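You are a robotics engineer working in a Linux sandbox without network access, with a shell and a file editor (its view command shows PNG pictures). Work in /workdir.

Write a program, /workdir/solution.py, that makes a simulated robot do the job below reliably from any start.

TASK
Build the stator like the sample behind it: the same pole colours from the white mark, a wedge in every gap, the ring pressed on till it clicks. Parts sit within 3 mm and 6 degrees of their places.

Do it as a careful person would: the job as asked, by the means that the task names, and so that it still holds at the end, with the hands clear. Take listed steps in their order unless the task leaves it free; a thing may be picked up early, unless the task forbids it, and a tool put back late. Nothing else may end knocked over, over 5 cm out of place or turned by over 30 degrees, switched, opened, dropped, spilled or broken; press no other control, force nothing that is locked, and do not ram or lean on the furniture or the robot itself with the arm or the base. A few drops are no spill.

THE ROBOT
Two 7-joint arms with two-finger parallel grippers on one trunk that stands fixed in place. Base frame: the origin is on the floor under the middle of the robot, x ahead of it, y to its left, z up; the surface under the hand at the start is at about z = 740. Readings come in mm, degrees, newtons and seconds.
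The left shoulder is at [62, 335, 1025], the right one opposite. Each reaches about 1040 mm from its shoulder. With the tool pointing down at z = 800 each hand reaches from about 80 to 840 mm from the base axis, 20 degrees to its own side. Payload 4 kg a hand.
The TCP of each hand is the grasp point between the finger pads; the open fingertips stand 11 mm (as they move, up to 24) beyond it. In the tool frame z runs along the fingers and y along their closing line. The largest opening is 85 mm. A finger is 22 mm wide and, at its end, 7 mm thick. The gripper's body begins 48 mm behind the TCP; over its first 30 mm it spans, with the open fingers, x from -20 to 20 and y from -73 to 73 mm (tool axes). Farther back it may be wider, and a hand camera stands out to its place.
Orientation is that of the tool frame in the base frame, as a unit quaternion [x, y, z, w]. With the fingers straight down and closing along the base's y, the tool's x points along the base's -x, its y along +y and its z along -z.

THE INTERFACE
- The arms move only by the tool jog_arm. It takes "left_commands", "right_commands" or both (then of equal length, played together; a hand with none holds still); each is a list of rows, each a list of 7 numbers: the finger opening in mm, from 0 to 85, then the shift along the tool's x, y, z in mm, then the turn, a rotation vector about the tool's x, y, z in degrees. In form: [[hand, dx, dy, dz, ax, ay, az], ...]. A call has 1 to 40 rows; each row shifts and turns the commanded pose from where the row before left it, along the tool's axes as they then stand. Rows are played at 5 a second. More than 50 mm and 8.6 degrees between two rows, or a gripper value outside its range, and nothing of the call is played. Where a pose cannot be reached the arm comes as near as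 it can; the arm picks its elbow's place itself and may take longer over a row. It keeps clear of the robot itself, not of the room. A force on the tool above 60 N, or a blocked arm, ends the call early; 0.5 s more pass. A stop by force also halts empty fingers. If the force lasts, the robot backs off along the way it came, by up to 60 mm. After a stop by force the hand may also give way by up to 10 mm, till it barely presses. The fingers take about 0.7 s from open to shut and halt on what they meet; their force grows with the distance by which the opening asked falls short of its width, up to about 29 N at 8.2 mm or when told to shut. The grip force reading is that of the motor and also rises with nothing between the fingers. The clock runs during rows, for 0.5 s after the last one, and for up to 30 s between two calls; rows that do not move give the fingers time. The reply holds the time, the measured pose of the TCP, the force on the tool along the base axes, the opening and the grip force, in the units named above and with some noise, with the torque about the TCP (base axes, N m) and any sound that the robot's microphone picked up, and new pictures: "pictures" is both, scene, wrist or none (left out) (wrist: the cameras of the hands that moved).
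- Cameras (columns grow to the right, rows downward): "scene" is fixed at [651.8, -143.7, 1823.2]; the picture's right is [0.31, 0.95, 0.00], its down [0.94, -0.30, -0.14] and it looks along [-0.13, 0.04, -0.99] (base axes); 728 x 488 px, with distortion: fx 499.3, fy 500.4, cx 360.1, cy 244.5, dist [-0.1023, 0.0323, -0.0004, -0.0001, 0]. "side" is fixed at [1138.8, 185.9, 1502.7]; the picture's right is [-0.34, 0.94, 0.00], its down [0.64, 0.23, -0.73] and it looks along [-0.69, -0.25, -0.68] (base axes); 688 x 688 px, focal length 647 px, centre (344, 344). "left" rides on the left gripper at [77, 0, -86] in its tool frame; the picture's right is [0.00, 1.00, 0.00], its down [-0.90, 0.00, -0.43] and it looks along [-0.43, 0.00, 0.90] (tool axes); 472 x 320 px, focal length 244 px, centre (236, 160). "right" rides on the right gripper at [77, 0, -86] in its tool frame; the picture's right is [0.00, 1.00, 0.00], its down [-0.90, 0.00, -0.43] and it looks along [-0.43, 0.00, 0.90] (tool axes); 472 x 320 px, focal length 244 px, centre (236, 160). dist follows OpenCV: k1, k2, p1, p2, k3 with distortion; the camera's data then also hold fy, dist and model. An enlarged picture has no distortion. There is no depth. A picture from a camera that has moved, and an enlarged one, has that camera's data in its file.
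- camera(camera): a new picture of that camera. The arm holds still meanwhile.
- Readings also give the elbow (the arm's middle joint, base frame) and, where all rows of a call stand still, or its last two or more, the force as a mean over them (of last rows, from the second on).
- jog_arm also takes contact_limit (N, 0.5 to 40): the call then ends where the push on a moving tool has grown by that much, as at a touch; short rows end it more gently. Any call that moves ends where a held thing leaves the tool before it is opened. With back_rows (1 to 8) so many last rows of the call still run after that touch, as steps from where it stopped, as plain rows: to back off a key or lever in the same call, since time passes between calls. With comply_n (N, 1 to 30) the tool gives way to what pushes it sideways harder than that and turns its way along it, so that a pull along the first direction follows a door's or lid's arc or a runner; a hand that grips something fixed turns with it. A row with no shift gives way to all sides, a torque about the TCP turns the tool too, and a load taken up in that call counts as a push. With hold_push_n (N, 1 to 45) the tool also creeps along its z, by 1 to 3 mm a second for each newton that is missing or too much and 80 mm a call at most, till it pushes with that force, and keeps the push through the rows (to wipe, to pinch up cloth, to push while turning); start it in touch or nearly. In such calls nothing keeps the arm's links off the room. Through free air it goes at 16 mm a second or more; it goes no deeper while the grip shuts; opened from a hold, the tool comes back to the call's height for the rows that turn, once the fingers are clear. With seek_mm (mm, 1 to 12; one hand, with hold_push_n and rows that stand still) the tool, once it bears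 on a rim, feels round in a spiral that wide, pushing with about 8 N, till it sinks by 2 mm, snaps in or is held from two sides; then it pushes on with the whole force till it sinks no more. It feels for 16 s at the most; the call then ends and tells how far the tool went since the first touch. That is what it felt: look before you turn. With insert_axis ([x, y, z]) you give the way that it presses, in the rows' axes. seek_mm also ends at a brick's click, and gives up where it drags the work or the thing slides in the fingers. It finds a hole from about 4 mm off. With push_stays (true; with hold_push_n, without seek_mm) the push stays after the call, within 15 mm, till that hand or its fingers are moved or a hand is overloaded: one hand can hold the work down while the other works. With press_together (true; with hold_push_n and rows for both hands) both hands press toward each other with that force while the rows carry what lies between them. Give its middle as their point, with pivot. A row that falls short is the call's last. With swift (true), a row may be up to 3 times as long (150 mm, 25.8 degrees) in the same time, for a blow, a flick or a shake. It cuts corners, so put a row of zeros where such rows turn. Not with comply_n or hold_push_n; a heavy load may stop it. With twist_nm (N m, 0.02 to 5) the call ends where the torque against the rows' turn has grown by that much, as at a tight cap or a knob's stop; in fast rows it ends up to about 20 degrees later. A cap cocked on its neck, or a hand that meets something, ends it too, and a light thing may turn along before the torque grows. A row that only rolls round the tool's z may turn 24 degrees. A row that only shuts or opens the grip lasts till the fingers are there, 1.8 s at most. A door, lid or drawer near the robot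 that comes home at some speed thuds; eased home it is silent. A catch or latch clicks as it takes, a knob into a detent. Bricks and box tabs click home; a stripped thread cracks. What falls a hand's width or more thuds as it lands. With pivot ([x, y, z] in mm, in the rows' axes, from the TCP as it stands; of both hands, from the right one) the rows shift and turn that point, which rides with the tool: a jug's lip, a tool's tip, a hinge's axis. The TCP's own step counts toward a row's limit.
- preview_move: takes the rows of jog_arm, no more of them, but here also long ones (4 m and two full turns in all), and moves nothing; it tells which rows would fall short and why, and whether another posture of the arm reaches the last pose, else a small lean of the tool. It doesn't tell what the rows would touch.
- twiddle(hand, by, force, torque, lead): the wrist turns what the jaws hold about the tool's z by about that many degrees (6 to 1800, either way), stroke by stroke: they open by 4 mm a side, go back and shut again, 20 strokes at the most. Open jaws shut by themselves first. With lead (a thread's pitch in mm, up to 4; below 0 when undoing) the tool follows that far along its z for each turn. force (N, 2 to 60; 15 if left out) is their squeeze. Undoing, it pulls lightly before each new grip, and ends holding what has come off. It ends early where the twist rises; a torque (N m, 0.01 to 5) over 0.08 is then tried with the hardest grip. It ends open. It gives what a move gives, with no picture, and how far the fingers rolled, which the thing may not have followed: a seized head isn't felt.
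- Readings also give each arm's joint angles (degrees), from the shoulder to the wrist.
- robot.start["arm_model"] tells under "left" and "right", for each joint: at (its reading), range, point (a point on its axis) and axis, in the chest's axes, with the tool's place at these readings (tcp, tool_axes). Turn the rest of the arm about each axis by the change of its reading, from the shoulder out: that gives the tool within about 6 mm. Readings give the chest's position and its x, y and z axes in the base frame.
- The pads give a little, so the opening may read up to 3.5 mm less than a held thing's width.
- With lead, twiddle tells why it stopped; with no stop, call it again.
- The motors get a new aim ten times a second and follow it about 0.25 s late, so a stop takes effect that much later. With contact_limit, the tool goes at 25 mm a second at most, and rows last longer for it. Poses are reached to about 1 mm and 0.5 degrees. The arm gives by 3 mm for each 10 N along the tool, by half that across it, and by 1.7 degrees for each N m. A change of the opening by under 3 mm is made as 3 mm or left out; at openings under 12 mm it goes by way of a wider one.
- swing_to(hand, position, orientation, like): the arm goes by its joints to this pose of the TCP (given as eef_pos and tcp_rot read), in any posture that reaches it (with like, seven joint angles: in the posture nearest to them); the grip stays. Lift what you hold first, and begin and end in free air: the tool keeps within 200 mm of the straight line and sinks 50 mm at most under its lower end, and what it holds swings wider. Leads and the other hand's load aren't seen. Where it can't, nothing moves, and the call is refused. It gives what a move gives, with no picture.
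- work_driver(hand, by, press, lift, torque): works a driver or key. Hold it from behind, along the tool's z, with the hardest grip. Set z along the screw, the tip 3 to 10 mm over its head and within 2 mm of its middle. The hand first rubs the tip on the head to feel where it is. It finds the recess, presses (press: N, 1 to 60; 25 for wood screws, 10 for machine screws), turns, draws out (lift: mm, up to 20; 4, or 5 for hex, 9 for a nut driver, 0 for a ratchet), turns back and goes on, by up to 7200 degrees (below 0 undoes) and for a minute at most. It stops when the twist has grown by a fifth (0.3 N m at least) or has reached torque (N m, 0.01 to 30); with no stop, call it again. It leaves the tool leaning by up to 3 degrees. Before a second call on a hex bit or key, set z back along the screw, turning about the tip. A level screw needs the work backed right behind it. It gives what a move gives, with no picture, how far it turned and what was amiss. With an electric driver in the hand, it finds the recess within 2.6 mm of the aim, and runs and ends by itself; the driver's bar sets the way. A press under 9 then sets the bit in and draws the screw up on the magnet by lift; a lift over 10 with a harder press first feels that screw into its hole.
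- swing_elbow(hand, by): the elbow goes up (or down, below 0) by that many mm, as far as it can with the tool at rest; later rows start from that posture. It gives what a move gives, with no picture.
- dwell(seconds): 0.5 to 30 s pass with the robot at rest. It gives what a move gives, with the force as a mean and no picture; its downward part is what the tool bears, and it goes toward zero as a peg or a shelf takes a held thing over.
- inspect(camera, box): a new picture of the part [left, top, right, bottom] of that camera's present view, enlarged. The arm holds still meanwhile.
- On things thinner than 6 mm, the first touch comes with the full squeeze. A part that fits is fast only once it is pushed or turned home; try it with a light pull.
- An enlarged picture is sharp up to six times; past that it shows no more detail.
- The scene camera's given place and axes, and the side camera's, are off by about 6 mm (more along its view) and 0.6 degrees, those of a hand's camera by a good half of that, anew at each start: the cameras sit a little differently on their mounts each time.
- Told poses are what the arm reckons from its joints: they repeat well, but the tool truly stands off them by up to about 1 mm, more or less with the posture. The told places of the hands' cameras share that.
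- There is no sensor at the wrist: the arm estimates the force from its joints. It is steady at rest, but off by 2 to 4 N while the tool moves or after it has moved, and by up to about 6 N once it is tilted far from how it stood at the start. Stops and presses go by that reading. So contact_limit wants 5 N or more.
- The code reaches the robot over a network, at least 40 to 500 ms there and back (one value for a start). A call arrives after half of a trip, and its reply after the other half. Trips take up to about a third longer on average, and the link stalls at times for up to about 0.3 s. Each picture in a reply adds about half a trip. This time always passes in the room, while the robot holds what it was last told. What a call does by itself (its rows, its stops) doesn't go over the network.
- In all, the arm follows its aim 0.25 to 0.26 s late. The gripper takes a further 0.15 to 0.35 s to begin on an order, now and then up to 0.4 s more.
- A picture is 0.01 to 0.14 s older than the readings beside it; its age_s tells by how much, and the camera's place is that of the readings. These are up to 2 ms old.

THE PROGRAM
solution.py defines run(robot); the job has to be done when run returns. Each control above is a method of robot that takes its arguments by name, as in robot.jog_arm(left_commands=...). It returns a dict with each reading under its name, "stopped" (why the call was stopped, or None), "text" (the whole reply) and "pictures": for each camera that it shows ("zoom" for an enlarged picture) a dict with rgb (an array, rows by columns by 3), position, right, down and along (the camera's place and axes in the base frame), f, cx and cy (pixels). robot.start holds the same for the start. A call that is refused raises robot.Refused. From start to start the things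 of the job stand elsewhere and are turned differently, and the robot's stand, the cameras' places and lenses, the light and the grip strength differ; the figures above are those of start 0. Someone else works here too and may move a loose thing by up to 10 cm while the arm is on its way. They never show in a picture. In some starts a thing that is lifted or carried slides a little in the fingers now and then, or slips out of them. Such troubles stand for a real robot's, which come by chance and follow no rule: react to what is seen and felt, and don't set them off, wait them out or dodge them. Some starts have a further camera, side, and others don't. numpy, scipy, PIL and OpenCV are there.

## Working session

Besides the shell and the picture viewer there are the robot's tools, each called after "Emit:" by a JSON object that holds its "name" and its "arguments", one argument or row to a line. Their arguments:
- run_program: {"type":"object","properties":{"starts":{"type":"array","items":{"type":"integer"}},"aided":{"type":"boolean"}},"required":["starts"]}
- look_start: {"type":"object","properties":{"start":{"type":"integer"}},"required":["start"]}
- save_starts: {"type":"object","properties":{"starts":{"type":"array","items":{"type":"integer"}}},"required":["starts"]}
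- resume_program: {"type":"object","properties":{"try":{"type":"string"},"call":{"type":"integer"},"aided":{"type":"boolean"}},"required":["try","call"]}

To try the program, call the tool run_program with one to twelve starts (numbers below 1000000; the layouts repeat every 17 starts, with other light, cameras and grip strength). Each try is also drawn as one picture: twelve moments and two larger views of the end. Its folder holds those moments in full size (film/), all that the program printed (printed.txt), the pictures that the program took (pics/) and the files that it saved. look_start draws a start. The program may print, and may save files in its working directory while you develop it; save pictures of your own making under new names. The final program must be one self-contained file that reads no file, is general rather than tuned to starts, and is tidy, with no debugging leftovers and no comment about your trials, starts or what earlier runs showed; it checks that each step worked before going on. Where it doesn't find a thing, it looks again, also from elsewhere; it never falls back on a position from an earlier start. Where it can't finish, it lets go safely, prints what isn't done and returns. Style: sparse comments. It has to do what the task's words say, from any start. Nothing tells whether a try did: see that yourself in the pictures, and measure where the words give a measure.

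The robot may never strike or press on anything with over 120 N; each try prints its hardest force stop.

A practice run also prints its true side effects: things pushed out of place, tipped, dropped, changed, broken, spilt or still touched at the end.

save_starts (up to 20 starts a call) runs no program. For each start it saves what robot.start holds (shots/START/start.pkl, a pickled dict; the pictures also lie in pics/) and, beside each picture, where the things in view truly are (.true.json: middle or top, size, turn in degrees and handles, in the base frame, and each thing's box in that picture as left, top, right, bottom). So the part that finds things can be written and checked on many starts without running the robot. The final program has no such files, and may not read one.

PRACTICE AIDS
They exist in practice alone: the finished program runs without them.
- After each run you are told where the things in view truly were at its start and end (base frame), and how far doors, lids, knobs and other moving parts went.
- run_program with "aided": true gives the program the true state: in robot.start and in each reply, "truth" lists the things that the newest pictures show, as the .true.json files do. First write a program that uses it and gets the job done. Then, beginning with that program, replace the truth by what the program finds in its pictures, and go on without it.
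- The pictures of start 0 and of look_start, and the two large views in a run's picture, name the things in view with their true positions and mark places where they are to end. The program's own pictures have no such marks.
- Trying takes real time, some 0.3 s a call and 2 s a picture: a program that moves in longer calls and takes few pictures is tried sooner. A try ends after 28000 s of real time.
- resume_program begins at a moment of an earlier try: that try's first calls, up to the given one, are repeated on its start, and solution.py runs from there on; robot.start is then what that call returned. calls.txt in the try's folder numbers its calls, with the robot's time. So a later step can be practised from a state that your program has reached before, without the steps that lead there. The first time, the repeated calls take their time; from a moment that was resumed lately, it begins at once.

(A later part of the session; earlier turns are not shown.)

```bash
cd /workdir; ls; ls src my runs; cat src/a_geom.py
```

```text
my
pics
runs
shots
solution.py
src
start0
my:
a.png
b.png
c.png
colstat.py
geo
lib0.py
lib1.py
m0.png
m1.png
m2.png
met.py
met2.py
met3.py
met4.py
mont.py
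t1.py
t2.py

runs:
002_start0
003_start0
004_start0
005_start0

src:
a_geom.py
b2_find.py
b_vision.py
c_arm.py
dbg.py
exp1.py
"""Builds a six-pole stator after the sample: poles, wedges, locking ring. Units: mm, degrees, N."""
import cv2
import numpy as np
from scipy.ndimage import gaussian_filter1d
from scipy.spatial import ConvexHull
from scipy.spatial.transform import Rotation

TABLE_Z = 740.0
RIM = 67.0            # top of the housing over the table
POLE_H, POLE_W, POLE_T = 66.0, 36.6, 24.8
CORE_LOW, CORE_TOP = 13.0, 53.0
WEDGE_H, WEDGE_L = 52.0, 26.4
RING_OUT, RING_IN, RING_H, SKIRT = 80.2, 62.8, 12.5, 7.0
TAB_R, TAB_T, TAB_W, TAB_TOP = 71.5, 14.0, 22.0, 30.5
BORE, HOUSING_R = 60.0, 76.2
POLE_R, WEDGE_R = 47.0, 53.6      # seats, from the housing's axis
UP = np.array([0.0, 0.0, 1.0])


class Trouble(Exception):
    """A step did not work out."""


# ---------------------------------------------------------------- frames

def frame(p=(0, 0, 0), turn=(0, 0, 0)):
    T = np.eye(4)
    T[:3, :3] = Rotation.from_rotvec(turn, degrees=True).as_matrix()
    T[:3, 3] = p
    return T


def spin(yaw, p=(0, 0, 0)):
    return frame(p, (0, 0, yaw))


def inv(T):
    return np.linalg.inv(T)


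def carry(T, points):
    return np.asarray(points, float) @ T[:3, :3].T + T[:3, 3]


def shifted(T, by):
    return frame(by) @ T


def raised(T, dz):
    return frame((0, 0, dz)) @ T


def at_height(T, z):
    return raised(T, z - T[2, 3])


def turn_of(T):
    return Rotation.from_matrix(T[:3, :3]).as_rotvec(degrees=True)


def yaw_of(T):
    return np.degrees(np.arctan2(T[1, 0], T[0, 0]))


def tilt_of(T):
    return np.degrees(np.arccos(min(1.0, abs(T[2, 2]))))


def wrap(angle, period=360):
    return (angle + period / 2) % period - period / 2


def unit(v):
    return v / (np.linalg.norm(v, axis=-1, keepdims=True) + 1e-12)


def heading(angle):
    a = np.radians(angle)
    return np.stack([np.cos(a), np.sin(a), 0 * a], -1)


def bearing(v):
    return np.degrees(np.arctan2(v[1], v[0]))


def apart(a, b):
    return np.hypot(a[0] - b[0], a[1] - b[1])


def gap(A, B):
    """Distance and angle between two frames."""
    return np.linalg.norm(A[:3, 3] - B[:3, 3]), np.linalg.norm(turn_of(inv(A) @ B))


# ---------------------------------------------------------------- shapes

def prism(outline, low, high, axis=2):
    return np.vstack([np.insert(np.array(outline, float), axis, h, axis=1) for h in (low, high)])


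def block(x, y, z):
    return prism([(x[0], y[0]), (x[1], y[0]), (x[1], y[1]), (x[0], y[1])], *z)


def rounded(inset, radius):
    w, h = POLE_W / 2 - inset - radius, POLE_H / 2 - inset - radius
    return [heading(90.0 * k + a)[:2] * radius + (sx * w, sy * h + POLE_H / 2)
            for k, (sx, sy) in enumerate([(1, 1), (-1, 1), (-1, -1), (1, -1)]) for a in (0, 45, 90)]


def grown(outline, by):
    edge = unit(np.roll(outline, -1, 0) - outline)
    n = edge[:, ::-1] * (1, -1)
    m = np.roll(n, 1, 0)
    return outline + by * (n + m) / (1 + (n * m).sum(1))[:, None]


def loop(points):
    return list(zip(points, np.roll(points, -1, 0)))


def prism_edges(solid, shortest=0.0):
    low, high = np.split(solid, 2)
    return [e for e in loop(low) + loop(high) + list(zip(low, high)) if np.linalg.norm(e[1] - e[0]) > shortest]


def circle(radius, z, step=5.0):
    return heading(np.arange(0, 360, step)) * radius + (0, 0, z)


class Shape:
    """Convex solids (each coloured or not) and points along the edges that show in a picture."""

    def __init__(self, solids, edges, coloured=None, spacing=2.5):
        self.solids = solids
        self.coloured = coloured or [True] * len(solids)
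        self.planes = [np.unique(ConvexHull(s).equations.round(6), axis=0) for s in solids]
        self.corners = np.vstack(solids)
        points, tangents = [], []
        for a, b in edges:
            n = max(1, int(np.linalg.norm(b - a) / spacing))
            points.append(a + (0.08 + 0.84 * (np.arange(n) + 0.5) / n)[:, None] * (b - a))
            tangents.append(np.tile(unit(b - a), (n, 1)))
        self.points, self.tangents = (np.vstack(points), np.vstack(tangents)) if edges else (None, None)

    def hides(self, T, eye, points, margin=-0.15):
        back = inv(T)
        points, eye = carry(back, points), carry(back, eye)
        hidden = np.zeros(len(points), bool)
        for planes in self.planes:
            start = points @ planes[:, :3].T + planes[:, 3] - margin
            slope = (eye - points) @ planes[:, :3].T + 1e-9
            t = -start / slope
            hidden |= np.where(slope < 0, t, 0).max(1) < np.where(slope > 0, t, 1).min(1)
        return hidden


def pole_shape():
    t = POLE_T / 2
    flanges = [prism(rounded(0.25, 3.5), s * (t - 3), s * t, 0) for s in (1, -1)]
    band = prism(rounded(0.8, 7), -3.1, 3.1, 0)
    coil = prism(rounded(1.8, 6), 3 - t, t - 3, 0)
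    tail = prism([(t, -4.25), (t + 7.35, -8), (t + 7.35, 8), (t, 4.25)], CORE_LOW, CORE_TOP)
    shoes = [prism([(-t, 0), (-t, s * 13.1), (-t - 7.4, s * 13.1), (-t - 4.6, s * 5), (-t - 4.3, 0)], CORE_LOW, CORE_TOP)
             for s in (1, -1)]
    edges = [e for s in flanges + [band] for e in prism_edges(s, 12)] + prism_edges(tail)
    edges += [e for s in shoes for e in prism_edges(s) if min(abs(e[0][1]), abs(e[1][1])) > 13]
    return Shape(flanges + [coil, tail] + shoes, edges, [True] * 3 + [False] * 3)


def wedge_shape():
    h = WEDGE_L / 2
    outline = np.array([(-h, -1.64), (7.24, -13.36), (h, -3.3), (h, 3.3), (7.24, 13.36), (-h, 1.64)])
    body, ends = prism(outline, 1.4, WEDGE_H - 1.4), prism(grown(outline, -1.25), 0, WEDGE_H)
    return Shape([np.vstack([body, ends])], prism_edges(body) + loop(ends[:6]) + loop(ends[6:]), spacing=1.5)


def ring_shape():
    arcs = [np.vstack([heading(np.array([a, a + 15.0])) * r + (0, 0, z)
                       for r, z in [(RING_IN + 0.5, SKIRT), (RING_IN + 0.5, RING_H), (RING_OUT - 1, RING_H),
                                    (RING_OUT, RING_H - 1), (RING_OUT, 0), (HOUSING_R, 0)]])
            for a in range(0, 360, 15)]
    tabs = [block((s * TAB_R - 6.8, s * TAB_R + 6.8), (-10.6, 10.6), (RING_H, TAB_TOP - 0.7)) for s in (1, -1)]
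    rims = [(RING_OUT, 0), (RING_OUT, RING_H - 1.1), (RING_IN, RING_H - 0.6), (RING_IN, SKIRT)]
    edges = [e for r, z in rims for e in loop(circle(r, z, 3))]
    return Shape(arcs + tabs, edges + [e for t in tabs for e in prism_edges(t)[4:]])


def housing_shape():
    """Origin in the middle of its top, x towards a slot."""
    corner = BORE * np.tan(np.pi / 6)
    side = np.array([(BORE, -corner, 0), (BORE, -5.05, 0), (67.25, -8.25, 0), (67.25, 8.25, 0), (BORE, 5.05, 0)])
    bore = np.vstack([carry(spin(60 * k), side) for k in range(6)])[:, :2]
    wall, top = prism(bore, -40, -1.5), prism(grown(bore, 1.35), 0, 0)[:30]
    edges = loop(top) + loop(wall[30:]) + [e for i, e in enumerate(loop(wall[:30])) if i % 5 in (0, 4)]
    edges += [(wall[i], wall[i + 30]) for i in range(30) if i % 5 in (1, 4)]
    edges += loop(circle(HOUSING_R - 1.4, 0, 3)) + loop(circle(HOUSING_R, -1.4, 3))
    solids = []
    for k in range(6):
        for s in (1, -1):
            plan = np.array([(BORE, 5.05), (67.25, 8.25), (67.25, 0), (76, 0), (73.5, 19.7), (65.8, 38), (BORE, corner)])
            for part in (plan[[0, 1, 4, 5, 6]], plan[[1, 2, 3, 4]]):
                solids.append(carry(spin(60 * k), prism(part * (1, s), -40, -1.5)))
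    return Shape(solids, edges)


def hand_shape(opening):
    """Fingers and knuckles in the tool frame."""
    w, tip = opening / 2, fingertip(opening)
    return Shape([block((-x, x), (s * y0, s * y1), z) for s in (1, -1) for x, y0, y1, z in
                  [(11, w, w + 7.5, (tip - 38, tip)), (14, w + 2, w + 22, (-40, tip - 24)), (20, 0, 73, (-80, tip - 48))]], [])


def fingertip(opening):
    """How far the fingertips stand beyond the TCP."""
    return np.interp(opening, [0, 25, 45, 65, 85], [24, 23.3, 21.3, 17.4, 11])


POLE, WEDGE, RING, HOUSING = pole_shape(), wedge_shape(), ring_shape(), housing_shape()
```

```bash
cd /workdir; cat src/b_vision.py; cat src/b2_find.py
```

```text
# ---------------------------------------------------------------- pictures

class View:
    def __init__(self, picture, mount=np.eye(4)):
        self.rgb = picture['rgb']
        self.f, self.centre = picture['f'], np.array([picture['cx'], picture['cy']])
        u, _, v = np.linalg.svd(np.array([picture['right'], picture['down'], picture['along']]).T)
        self.told = frame(picture['position'])
        self.told[:3, :3] = u @ v
        self.T = self.told @ mount
        self.tone = np.sqrt(self.rgb.astype(np.float32))
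        self.screens = []     # (shape, pose) of what may stand in the way

    @property
    def eye(self):
        return self.T[:3, 3]

    def project(self, points):
        d = (np.asarray(points, float) - self.eye) @ self.T[:3, :3]
        return self.f * d[..., :2] / np.maximum(d[..., 2:], 1) + self.centre

    def scale(self, points):
        return self.f / np.maximum((np.asarray(points, float) - self.eye) @ self.T[:3, 2], 1)

    def ray(self, uv):
        d = (np.asarray(uv, float) - self.centre) / self.f
        return np.concatenate([d, np.ones_like(d[..., :1])], -1) @ self.T[:3, :3].T

    def ground(self, uv, z):
        d = self.ray(uv)
        return self.eye + d * ((z - self.eye[2]) / d[..., 2:])

    def inside(self, uv, margin=3):
        return ((uv > margin) & (uv < np.array(self.rgb.shape[1::-1]) - margin)).all(-1)

    def shows(self, points, screens=()):
        seen = self.inside(self.project(points))
        for shape, T in list(screens) + self.screens:
            seen[seen] = ~shape.hides(T, self.eye, points[seen], 0.5)
        return seen

    def edges(self, points, tangents, spread):
        """For each point, the plane through the eye and the nearest picture edge, and that edge's strength."""
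        uv, scale = self.project(points), self.scale(points)
        step = self.project(points + tangents) - uv
        along = unit(step)
        across = along[:, ::-1] * (1, -1)
        sigma = np.maximum(spread * scale, 0.8)
        reach = int(2.5 * sigma.max() + 3)
        k = np.arange(-reach, reach + 0.1, 0.5)
        strip = uv[:, None] + across[:, None] * k[:, None]
        profile = sum(sample(self.tone, strip + along[:, None] * s, cv2.INTER_CUBIC) for s in (-1.5, 0, 1.5)) / 3
        g = 2 * np.linalg.norm(gaussian_filter1d(profile, 1.2, axis=1, order=1), axis=2)
        peak = (g >= np.roll(g, 1, 1)) & (g > np.roll(g, -1, 1))
        peak[:, :2] = peak[:, -2:] = False
        merit = peak * np.minimum(g, 0.5) * np.exp(-0.5 * (k / sigma[:, None]) ** 2)
        rows, i = np.arange(len(uv)), merit.argmax(1).clip(1, len(k) - 2)
        a, b, c = g[rows, i - 1], g[rows, i], g[rows, i + 1]
        hit = uv + across * (k[i] + (0.25 * (a - c) / (a - 2 * b + c - 1e-9)).clip(-0.5, 0.5))[:, None]
        strength = np.minimum(b * peak[rows, i] / 0.4, 1) * (np.linalg.norm(step, axis=1) > 0.25 * scale)
        return unit(np.cross(self.ray(hit), self.ray(hit + along))), strength


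def sample(image, uv, how=cv2.INTER_LINEAR):
    uv = (uv - 0.5).astype(np.float32)
    flat = uv if uv.ndim == 3 else uv[:, None]
    out = cv2.remap(image, flat[..., 0], flat[..., 1], how, borderMode=cv2.BORDER_REPLICATE)
    return out if uv.ndim == 3 else out[:, 0]


def nudge(x):
    return frame(x[:3], x[3:])


def fit(shape, T, views, loose, spreads, loose_mount=None, screens=()):
    """Moves T, in its own axes and as far as `loose` allows, till the shape's edges lie on those in the views.

    With loose_mount the camera's mounting is solved too. Returns the pose, the share of edges met and the mount."""
    start = T
    prior = np.r_[loose, [1e-6] * 6 if loose_mount is None else loose_mount].astype(float) ** -2
    x = np.zeros(12)
    base = [inv(v.told) @ v.T for v in views]
    for spread in spreads:
        found = []
        for v in views:
            points = carry(T, shape.points)
            seen = v.shows(points, screens)
            seen[seen] = ~shape.hides(T, v.eye, points[seen])
            if seen.sum() < 12:
                return start, 0.0, base[0]
            normals, strength = v.edges(points[seen], shape.tangents[seen] @ T[:3, :3].T, spread)
            found.append((shape.points[seen], normals @ v.T[:3, :3], strength))
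        for _ in range(3):
            rows, errors, strengths = [], [], []
            for v, (local, normals, strength) in zip(views, found):
                to_eye = inv(v.T) @ T
                seen, own = carry(to_eye, local), normals @ to_eye[:3, :3]
                errors.append((normals * seen).sum(1))
                rows.append(np.hstack([own, np.radians(np.cross(local, own)), -normals, -np.radians(np.cross(seen, normals))]))
                strengths.append(strength)
            J, r, s = np.vstack(rows), np.concatenate(errors), np.concatenate(strengths)
            w = s / (1 + (2 * r / spread) ** 2) / (1.5 * spread + 0.5) ** 2
            x -= np.linalg.solve(J.T @ (J * w[:, None]) + np.diag(prior), J.T @ (w * r) + prior * x)
            T = start @ nudge(x[:6])
            for v, mount in zip(views, base):
                v.T = v.told @ mount @ nudge(x[6:])
    return T, float(np.mean(s * (abs(r) < max(0.45, spreads[-1])))), base[0] @ nudge(x[6:])


# ---------------------------------------------------------------- finding things

COLOURS = ('red', 'yellow', 'blue')
TINTS = {'red': (0, 14, 0.42), 'yellow': (48, 12, 0.55), 'blue': (226, 22, 0.4), 'copper': (18, 15, 0.38),
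         'wedge': (87, 27, 0.135), 'plate': (150, 24, 0.2)}      # hue, its range, least saturation


def shape_of(kind):
    return {'wedge': WEDGE, 'ring': RING}.get(kind, POLE)


def balanced_hsv(rgb):
    image = cv2.GaussianBlur(rgb.astype(np.float32) / 255, (0, 0), 0.7)
    grey = np.ones(3, np.float32)
    for most in (0.22, 0.12):
        hsv = cv2.cvtColor(image / grey, cv2.COLOR_RGB2HSV)
        plain = image[(hsv[..., 1] < most) & (hsv[..., 2] > 0.25) & (hsv[..., 2] < 0.92)]
        if len(plain) > 0.08 * hsv[..., 0].size:
            grey = np.median(plain / plain.mean(1, keepdims=True), 0)
    return cv2.cvtColor(image / grey, cv2.COLOR_RGB2HSV)


def tint(hsv, name):
    hue, span, least = TINTS[name]
    return (((span - abs(wrap(hsv[..., 0] - hue))) / 6 + 0.5).clip(0, 1)
            * ((hsv[..., 1] / least - 1) / 0.4 + 0.5).clip(0, 1) * (hsv[..., 2] > 0.05)).astype(np.float32)


def disc(radius):
    n = int(np.ceil(radius))
    return (np.hypot(*np.mgrid[-n:n + 1, -n:n + 1]) <= radius).astype(np.uint8)


def band_mean(image, inner, outer):
    n = int(np.ceil(outer))
    r = np.hypot(*np.mgrid[-n:n + 1, -n:n + 1])
    kernel = ((r >= inner) & (r <= outer)).astype(np.float32)
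    return cv2.filter2D(image.astype(np.float32), -1, kernel / kernel.sum())


class Stencil:
    """Where a view shows a part's colour, at about a pixel a millimetre, to lay outlines on."""

    def __init__(self, view, kind, near):
        hsv = balanced_hsv(view.rgb)
        self.view, self.shape = view, shape_of(kind)
        scale = float(view.scale(near))
        self.k = min(1.0, 1.2 / scale)
        mask = tint(hsv, kind)
        if kind in COLOURS:
            beside = cv2.dilate(mask, disc(5 * scale))
            mask = cv2.morphologyEx(np.maximum(mask, tint(hsv, 'copper') * beside), cv2.MORPH_CLOSE, disc(1.2 * scale))
        self.mask = cv2.resize(mask, None, fx=self.k, fy=self.k, interpolation=cv2.INTER_AREA)
        self.halo = disc(5 * scale * self.k)
        self.open = np.ones_like(self.mask)
        for shape, T in view.screens:
            for solid in shape.solids:
                self.fill(self.open, carry(T, solid), 0)

    def fill(self, image, points, value):
        uv = (self.view.project(points) * self.k - 0.5).clip(-2000, 2000)
        cv2.fillConvexPoly(image, cv2.convexHull((uv * 16).astype(np.int32)), value, shift=4)

    def outline(self, T):
        image = np.zeros_like(self.mask)
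        side = carry(inv(T), self.view.eye)[0]
        for solid, coloured in zip(self.shape.solids, self.shape.coloured):
            if coloured or side * np.sign(solid[0, 0]) > POLE_T / 2:
                self.fill(image, carry(T, solid), float(coloured))
        return image

    def overlap(self, T):
        body = self.outline(T)
        around = cv2.dilate(body, self.halo) - body
        return (body * self.mask).sum() / ((body * self.open).sum() + (around * self.mask).sum() + 20)

    def slide(self, T, radius):
        """The best overlap to be had by shifting T over the table, and that pose."""
        body = self.outline(T)
        around = cv2.dilate(body, self.halo) - body
        x, y, w, h = cv2.boundingRect((around + body).astype(np.uint8))
        if w == 0:
            return 0.0, T
        middle = carry(T, self.shape.corners.mean(0))
        n = int(radius * self.view.scale(middle) * self.k) + 1
        patch = np.pad(self.mask, n)[y:y + h + 2 * n, x:x + w + 2 * n]
        inner, outer = (cv2.matchTemplate(patch, t[y:y + h, x:x + w], cv2.TM_CCORR) for t in (body, around))
        merit = inner / (body.sum() + outer + 20)
        row, col = np.unravel_index(merit.argmax(), merit.shape)
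        there = self.view.ground(self.view.project(middle) + (np.array([col, row]) - n) / self.k, middle[2])
        return float(merit.max()), shifted(T, there - middle)

    def climb(self, T, moves, sizes):
        """Improves the overlap by trying the moves (in T's own axes) at shrinking sizes."""
        best = self.overlap(T)
        for size in sizes:
            for _ in range(8):
                merit, trial = max(((self.overlap(t), t) for t in (T @ nudge(s * size * np.array(m, float))
                                                                   for m in moves for s in (1, -1))), key=first)
                if merit <= best:
                    break
                best, T = merit, trial
        return best, T


def first(pair):
    return pair[0]


def find_part(views, kind, near, radius, floor):
    """The pose of a pole or wedge standing near a place, its merit, and its lead over any other turn."""
    shape = shape_of(kind)
    stencils = [Stencil(v, kind, (near[0], near[1], floor + 30)) for v in views]
    trials = [stencils[-1].slide(spin(yaw, (near[0], near[1], floor)), radius) for yaw in range(0, 360, 12)]
    if max(trials, key=first)[0] < 0.4:
        return None, 0.0, 0.0
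    trials = sorted((stencils[-1].slide(T, 8) for _, T in trials), key=first, reverse=True)
    picked, results = [], []
    for _, T in trials:
        if len(picked) < 4 and all(gap(T, other)[1] > 40 or gap(T, other)[0] > 20 for other in picked):
            picked.append(T)
            _, T = stencils[-1].climb(T, [(1, 0, 0, 0, 0, 0), (0, 1, 0, 0, 0, 0), (0, 0, 0, 0, 0, 3)], (1.5, 0.7))
            T, share, _ = fit(shape, T, views, [2, 2, 1, 0.1, 0.1, 4], [1.5, 1, 0.6, 0.4])
            results.append(((2 * np.mean([s.overlap(T) for s in stencils]) + share) / 3, T))
    merit, T = max(results, key=first)
    rivals = [m for m, other in results if gap(T, other)[1] > 25 and gap(T, other)[0] < 15]
    return T, merit, merit - max(rivals, default=0)


def seek(shape, view, poses, radius, step=2.0):
    """The pose, shifted over the table, at which most of the shape's edges meet edges in the view."""
    tone = cv2.GaussianBlur(view.tone, (0, 0), max(0.8, 0.6 * step * float(view.scale(poses[0][:3, 3]))))
    gx, gy = (cv2.Sobel(tone, -1, *d) / 8 for d in ((1, 0), (0, 1)))
    tensor = np.dstack([(gx * gx).sum(2), (gx * gy).sum(2), (gy * gy).sum(2)])
    full = np.percentile(np.sqrt(tensor[..., 0] + tensor[..., 2]), 92)
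    line = np.arange(-radius, radius + 0.1, step)
    shifts = np.array([(x, y, 0) for x in line for y in line if np.hypot(x, y) <= radius])
    results = []
    for T in poses:
        points = carry(T, shape.points[::2])
        seen = ~shape.hides(T, view.eye, points)
        points = points[seen]
        u, v = unit(view.project(points + shape.tangents[::2][seen] @ T[:3, :3].T) - view.project(points)).T
        uv = view.project(points + shifts[:, None])
        xx, xy, yy = np.moveaxis(sample(tensor, uv), 2, 0)
        across = np.sqrt(abs(v * v * xx - 2 * u * v * xy + u * u * yy))
        along = np.sqrt(abs(u * u * xx + 2 * u * v * xy + v * v * yy))
        merit = (((across - 1.5 * along) / full).clip(0, 1) * view.inside(uv)).mean(1)
        results.append((merit.max(), shifted(T, shifts[merit.argmax()])))
    return max(results, key=first)[1]


def find_ring(view, near, radius, z, loose_z=1.0, tabs=True):
    T = seek(RING, view, [frame((near[0], near[1], z))], radius)
    T, share, _ = fit(RING, T, [view], [3, 3, loose_z, 0.1, 0.1, 0.1], [3, 2, 1.2, 0.8])
    if not tabs:
        return T, share
    value = view.tone.mean(2)
    black, light = (np.median(sample(value, view.project(carry(T, circle(r, h))))) for r, h in ((TAB_R, RING_H), (45, 0)))
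    dark = ((black + 0.4 * (light - black) - value) / (0.25 * (light - black) + 1e-3)).clip(-1, 1)

    def cover(solids, pose):
        image = np.zeros(value.shape, np.uint8)
        for solid in solids:
            cv2.fillConvexPoly(image, cv2.convexHull((view.project(carry(pose, solid)) * 16 - 8).astype(np.int32)), 1, shift=4)
        return image > 0

    dark[cover(RING.solids[:-2], T)] = 0
    for shape, pose in view.screens:
        dark[cover(shape.solids, pose)] = 0
    yaw = max(np.arange(0, 180, 1.5), key=lambda a: dark[cover(RING.solids[-2:], T @ spin(a))].sum())
    return fit(RING, T @ spin(yaw), [view], [1, 1, loose_z, 0.1, 0.1, 2], [1.2, 0.8, 0.5])[:2]


def find_mark(view, centre, rim, angles):
    """Which of the bearings has the white mark on the wall under the rim; None if none shows it."""
    value, results = view.tone.mean(2), [(0.0, None)]
    heights = rim - np.arange(14.0, 28.0, 2)
    for angle in angles:
        spot = heading(angle) * HOUSING_R + (centre[0], centre[1], rim - 20)
        if unit(view.eye - spot) @ heading(angle) > 0.2 and view.shows(spot[None])[0]:
            wall = heading(angle + np.array([-7.5, -6, -2, 0, 2, 6, 7.5]))[:, None] * (HOUSING_R + 0.5)
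            level = np.median(sample(value, view.project(wall + heights[:, None] * UP + (centre[0], centre[1], 0))), 1)
            results.append((level[2:5].min() / max(level[:2].mean(), level[5:].mean()) - 1, angle))
    contrast, angle = max(results, key=first)
    return angle if contrast > 0.15 else None


def pole_colours(view, centre, rim, angles):
    """How much of each colour shows on the pole tops at the bearings."""
    hsv = balanced_hsv(view.rgb)
    top = np.array([(POLE_R + x, y, POLE_H - CORE_TOP - 0.5) for x in (-11, -1.5, 0, 1.5, 11) for y in range(-12, 13, 3)])
    uv = view.project([carry(spin(a, (centre[0], centre[1], rim)), top) for a in angles])
    return np.stack([sample(tint(hsv, c), uv).mean(1) for c in COLOURS], 1)


class Overview:
    """The work area as the scene camera shows it, redrawn from straight above."""
    CELL = 2.5
    X, Y = np.meshgrid(np.arange(250, 1150, CELL), np.arange(-750, 700, CELL), indexing='ij')

    def __init__(self, picture):
        lens = np.array([[picture['f'], 0, picture['cx'] - 0.5], [0, picture.get('fy', picture['f']), picture['cy'] - 0.5], [0, 0, 1]])
        ideal = lens.copy()
        ideal[1, 1] = picture['f']
        self.view = View(dict(picture, rgb=cv2.undistort(picture['rgb'], lens, picture.get('dist', np.zeros(5)), None, ideal)))
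        self.hsv = balanced_hsv(self.view.rgb)
        plain = self.plan((self.hsv[..., 1] < 0.2) & (self.hsv[..., 2] > 0.22), TABLE_Z) > 0.5
        _, labels, stats, _ = cv2.connectedComponentsWithStats(cv2.morphologyEx(plain.astype(np.uint8), cv2.MORPH_OPEN, disc(6)))
        self.table = np.zeros(plain.shape, np.uint8)
        if len(stats) > 1:
            top = (labels == 1 + stats[1:, cv2.CC_STAT_AREA].argmax()).astype(np.uint8)
            cv2.fillConvexPoly(self.table, cv2.convexHull(cv2.findNonZero(top)), 1)

    def plan(self, image, z):
        uv = self.view.project(np.dstack([self.X, self.Y, np.full_like(self.X, z)]))
        return sample(image.astype(np.float32), uv) * self.view.inside(uv)

    def band(self, image, z, inner, outer):
        return band_mean(self.plan(image, z), inner / self.CELL, outer / self.CELL)

    def off(self, place):
        return np.hypot(self.X - place[0], self.Y - place[1])

    def peak(self, merit, least):
        i = np.unravel_index((merit * self.table).argmax(), merit.shape)
        return np.array([self.X[i], self.Y[i]]) if merit[i] * self.table[i] > least else None

    def housing(self):
        green = tint(self.hsv, 'plate')
        z = TABLE_Z + 20
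        place = self.peak(np.minimum(self.band(green, z, 0, 50), 1.5 * self.band(green, z, 85, 110)) - 2 * self.band(green, z, 140, 170), 0.2)
        if place is None:
            return None
        return seek(HOUSING, self.view, [spin(a, (*place, TABLE_Z + RIM)) for a in range(-30, 30, 6)], 24)

    def sample_stator(self, housing):
        z = TABLE_Z + RIM + 10
        masks = [tint(self.hsv, c) for c in COLOURS]
        merit = np.min([self.band(m, z, 34, 60) for m in masks], 0) - 0.3 * self.band(sum(masks), z, 0, 25)
        return self.peak(merit * (self.off(housing) > 150), 0.04)

    def ring(self, others):
        value, z = np.sqrt(self.hsv[..., 2]), TABLE_Z + RING_H
        merit = 1 - self.band(value, z, 66, 77) / (np.minimum(self.band(value, z, 30, 54), self.band(value, z, 90, 104)) + 1e-3)
        for place in others:
            merit *= self.off(place) > 130
        return self.peak(merit, 0.15)

    def parts(self, kind, housing, sample_place):
        mask, z = tint(self.hsv, kind), TABLE_Z + 35
        merit = self.band(mask, z, 0, 14) - 1.5 * self.band(mask, z, 32, 44)
        merit *= (self.off(housing) > 85) & (self.off(sample_place) > np.where(self.X > sample_place[0] - 30, 200, 105))
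        places = []
        while len(places) < 9 and (place := self.peak(merit, 0.18)) is not None:
            places.append(place)
            merit *= self.off(place) > 36
        return places
```

```bash
cd /workdir; cat src/c_arm.py; cat src/dbg.py; cat src/exp1.py; cat my/t2.py; cat my/mont.py
```

```text
# ---------------------------------------------------------------- arms

FLIP = np.diag([-1.0, 1.0, -1.0, 1.0])
LENS = frame((77, 0, -86), (0, -25.5, 0)) @ spin(90)      # hand camera in the tool frame
WRIST, REACH = 309.5, 727.0


def tool(p, yaw, pitch=0.0):
    """Tool pointing down; at yaw 0 its camera is on the robot's side, and pitch swings the camera up."""
    return spin(yaw, p) @ FLIP @ frame(turn=(0, pitch, 0))


def yaw_and_lean(T):
    axis = np.cross(-UP, T[:3, 2])
    lean = unit(axis) * np.degrees(np.arctan2(np.linalg.norm(axis), -T[2, 2]))
    return yaw_of(frame(turn=-lean) @ T @ FLIP), lean


class Arm:
    def __init__(self, robot, side):
        self.robot, self.side = robot, side
        self.sign = 1 if side == 'left' else -1
        self.shoulder = np.array(robot.start['chest position']) + robot.start['arm_model'][side]['point'][1]
        self.mount = np.eye(4)
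        self.opening = 85.0
        self.yaw = 0.0
        self.read(robot.start)
        self.aim = self.pose

    def read(self, reply):
        self.reply = reply
        self.pose = frame(reply[self.side + '_eef_pos'], Rotation.from_quat(reply[self.side + '_tcp_rot']).as_rotvec(degrees=True))
        self.force = np.array(reply[self.side + '_contact_force'])
        self.width = reply[self.side + '_grip_width']

    def wound(self, T):
        """The tool's yaw within the wrist's range."""
        return self.sign * 150 + wrap(yaw_and_lean(T)[0] - self.sign * 150)

    def rows(self, targets, step, turn):
        rows, here, yaw = [], self.aim, self.yaw
        for target in targets:
            lean, end_lean, end_yaw = yaw_and_lean(here)[1], yaw_and_lean(target)[1], self.wound(target)
            p, way = here[:3, 3], target[:3, 3] - here[:3, 3]
            angle = np.hypot(end_yaw - yaw, np.linalg.norm(end_lean - lean))
            n = int(np.ceil(max(np.linalg.norm(way) / step, angle / turn, 1e-6)))
            for t in np.arange(1, n + 1) / n:
                y = yaw + t * (end_yaw - yaw)
                there = frame(p + t * way, lean + t * (end_lean - lean)) @ spin(y) @ FLIP
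                change = inv(here) @ there
                rows.append(([self.opening, *change[:3, 3], *turn_of(change)], there, y))
                here = there
            yaw = end_yaw
        return rows

    def jog(self, rows, **options):
        self.read(self.robot.jog_arm(**{self.side + '_commands': [[float(v) for v in r] for r in rows]}, **options))
        return not self.reply['stopped'] and 'short by' not in self.reply['text']

    def still(self, n):
        return [[self.opening] + [0] * 6] * n

    def move(self, *targets, opening=None, step=45.0, turn=7.5, rest=0, **options):
        """Goes through the targets; False if the arm stopped or fell short on the way."""
        if opening is not None:
            self.opening = opening
        plan = self.rows(targets, step, turn)
        for first in range(0, len(plan), 36):
            part = plan[first:first + 36]
            last = first + 36 >= len(plan)
            if not self.jog([row for row, _, _ in part] + self.still(rest * last), **options):
                near = min(part, key=lambda r: sum(gap(r[1], self.pose)))[2]
                self.aim, self.yaw = self.pose, near + wrap(yaw_and_lean(self.pose)[0] - near)
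                return False
            _, self.aim, self.yaw = part[-1]
        return True

    def grip(self, opening, rest=2):
        self.opening = opening
        self.jog(self.still(rest))
        return self.width

    def look(self, points=None, margin=0.0):
        """A picture of the hand camera, enlarged to the given points."""
        if points is None:
            picture = self.robot.camera(camera=self.side)['pictures'][self.side]
        else:
            wide = View(self.robot.start['pictures'][self.side])
            wide.T = self.pose @ LENS @ self.mount
            picture = zoom(self.robot, self.side, wide, points, margin)
        view = View(picture, self.mount)
        view.screens = [(hand_shape(self.width), self.pose)]
        return view


def zoom(robot, camera, wide, points, margin):
    uv, size = wide.project(points), np.array(wide.rgb.shape[1::-1])
    pad = margin * wide.scale(points).max()
    low, high = (uv.min(0) - pad).clip(0, size), (uv.max(0) + pad).clip(0, size)
    half = size / 2 * np.clip(((high - low) / size).max(), 1 / 6, 1)
    middle = ((low + high) / 2).clip(half, size - half)
    box = [int(round(v)) for v in (*(middle - half), *(middle + half))]
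    return robot.inspect(camera=camera, box=box)['pictures']['zoom']


DBG = [0]
def draw(view, items, name):
    im = cv2.resize(view.rgb[:, :, ::-1], None, fx=2, fy=2, interpolation=cv2.INTER_CUBIC)
    for shape, T in items:
        P = carry(T, shape.points)
        seen = view.shows(P, [i for i in items if i[1] is not T]) & ~shape.hides(T, view.eye, P)
        for u in view.project(P[seen]) * 2 - .5:
            cv2.circle(im, tuple((u * 8).astype(int).tolist()), 7, (255, 0, 255) if shape is WEDGE else (0, 255, 0), -1, cv2.LINE_AA, 3)
    DBG[0] += 1
    cv2.imwrite(f'd{DBG[0]:03d}_{name}.png', im)
def show(T): return np.r_[T[:3, 3], turn_of(T)].round(2).tolist()
def said(A): return [l for l in A.reply['text'].split('\n') if not any(k in l for k in ('eef_pos','tcp_rot','contact_force','moment','grip_','joint ang','elbow','chest','time_s','allow a turn'))]


def run(robot):
    L, R = Arm(robot, 'left'), Arm(robot, 'right')
    L.move(tool((230, 600, 1000), 60))
    R.mount = nudge([-3.13, .16, -.94, .06, .05, .17])
    H = spin(-0.03, (555.46, -170.3, 805.6))
    P = spin(60, (507, -13, 740))
    G = tool((0, 0, 66 - 11 + 23.3), -90)     # tool in the part's frame
    R.move(raised(P @ G, 50), opening=45, rest=2)
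    v = R.look(carry(P, POLE.corners), 15)
    P, q, _ = fit(POLE, P, [v], [3, 3, 1, .1, .1, 3], [2, 1.5, 1, .6, .4]); print('table', show(P), q); draw(v, [(POLE, P)], 'table')
    R.move(P @ G, step=15, rest=2); print('at', show(inv(P @ G) @ R.pose))
    print(R.grip(0, 4), R.reply['right_grip_force'], R.force)
    R.move(raised(R.aim, 85), step=20, rest=3); print(R.width, R.force, said(R))
    seat = H @ spin(0) @ frame((POLE_R, 0, -CORE_TOP))
    hold = inv(G)
    def measure(tag):
        nonlocal hold
        v = R.look(carry(R.pose @ hold, POLE.corners), 25)
        p, q, _ = fit(POLE, R.pose @ hold, [v], [1, 2, 2, 2, 1, 1], [1.5, 1, .6, .4, .3]); 
        h, qh, _ = fit(HOUSING, H, [v], [1, 1, 1, .1, .1, .3], [1, .6, .4, .3], screens=[(POLE, p)])
        hold = inv(R.pose) @ p
        print(tag, 'hold', show(G @ hold), round(q, 2), 'H', show(inv(H) @ h), round(qh, 2), 'pole in seat', show(inv(seat) @ p), 'F', R.force, R.width)
        draw(v, [(POLE, p), (HOUSING, h)], tag)
    def goto(dx, dy, dz, **kw):
        want = seat @ frame((dx, dy, dz)) @ inv(hold)
        ok = R.move(R.aim @ inv(R.pose) @ want if gap(R.pose, want)[0] < 70 else want, **kw)
        print('   goto', dx, dy, dz, ok, show(inv(seat) @ R.pose @ hold), R.force, R.reply['stopped'], said(R))
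    goto(0, 0, 75, rest=2); measure('hover')
    goto(0, 0, 58, rest=2, step=10); measure('hover')
    goto(0, 0, 58, rest=2); goto(0, 0, 58, rest=2)
    goto(-1.5, 0, 44, rest=2, step=3, contact_limit=6); measure('in')
    for dx, dy in [(0, 0), (0, 0.7), (0, 1.4), (0, 2.1), (0, 2.8), (-1, 0), (-2, 0), (-3, 0)]:
        goto(dx, dy, 44, rest=2, step=3)
        goto(dx, dy, 30, rest=2, step=2, contact_limit=8)
        R.move(raised(R.aim, 44 - (inv(seat) @ R.pose @ hold)[2, 3]), step=3, rest=1)
        measure('try')
    goto(0, 0, 44, rest=2, step=3)
    goto(0, 0, -4, rest=2, step=4, contact_limit=8); measure('down')
    print(R.grip(36, 3), R.force)
    R.move(raised(R.aim, 40), step=15, rest=2)
    v = R.look(carry(seat, POLE.corners), 25)
    p, q, _ = fit(POLE, seat, [v], [1, 2, 2, 2, 1, 1], [1.5, 1, .6, .4, .3], screens=[(HOUSING, H)]); print('seated', show(inv(seat) @ p), q)
    draw(v, [(POLE, p), (HOUSING, H)], 'seated')
import sys; sys.path.insert(0,'.')
from solution import *
import pickle, json, time, glob
for d in sorted(glob.glob('shots/*'),key=lambda s:int(s[6:])):
    s=pickle.load(open(f'{d}/start.pkl','rb')); t0=time.time()
    o=Overview(s['pictures']['scene']); H=o.housing(); S=o.sample_stator(H[:2,3]); R=o.ring([H[:2,3],S])
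    tr=json.load(open(f'{d}/pics/000_scene.true.json'))['things']
    msg=''
    for kind in COLOURS+('wedge','ring'):
        pl=o.parts(kind,H[:2,3],S) if kind!='ring' else [R]
        T=[np.array(t['centre'][:2]) for t in tr if kind in t['name']]
        e=[min([apart(p,t) for p in pl],default=999) for t in T]
        fp=[(i,p.tolist()) for i,p in enumerate(pl) if min(apart(p,t) for t in T)>35]
        msg+=f' {kind[0]}:{np.round(e).astype(int).tolist()}'+(f' FP{fp}' if fp else '')
    print(d[6:],np.round(H[:2,3]),round(yaw_of(H)),S,msg,round(time.time()-t0,1))
import sys, cv2, numpy as np
out=sys.argv[1]; cols=int(sys.argv[2]); sc=float(sys.argv[3]); fs=sys.argv[4:]
ims=[cv2.imread(f) for f in fs]
ims=[cv2.resize(i,None,fx=sc,fy=sc,interpolation=cv2.INTER_CUBIC if sc>1 else cv2.INTER_AREA) for i in ims]
H=max(i.shape[0] for i in ims); W=max(i.shape[1] for i in ims)
rows=(len(ims)+cols-1)//cols
m=np.zeros((rows*H,cols*W,3),np.uint8)
for k,(i,f) in enumerate(zip(ims,fs)):
    cv2.putText(i,f.split('/')[-1][:-4],(4,16),0,0.5,(0,255,255),1)
    m[k//cols*H:k//cols*H+i.shape[0],k%cols*W:k%cols*W+i.shape[1]]=i
cv2.imwrite(out,m)
```

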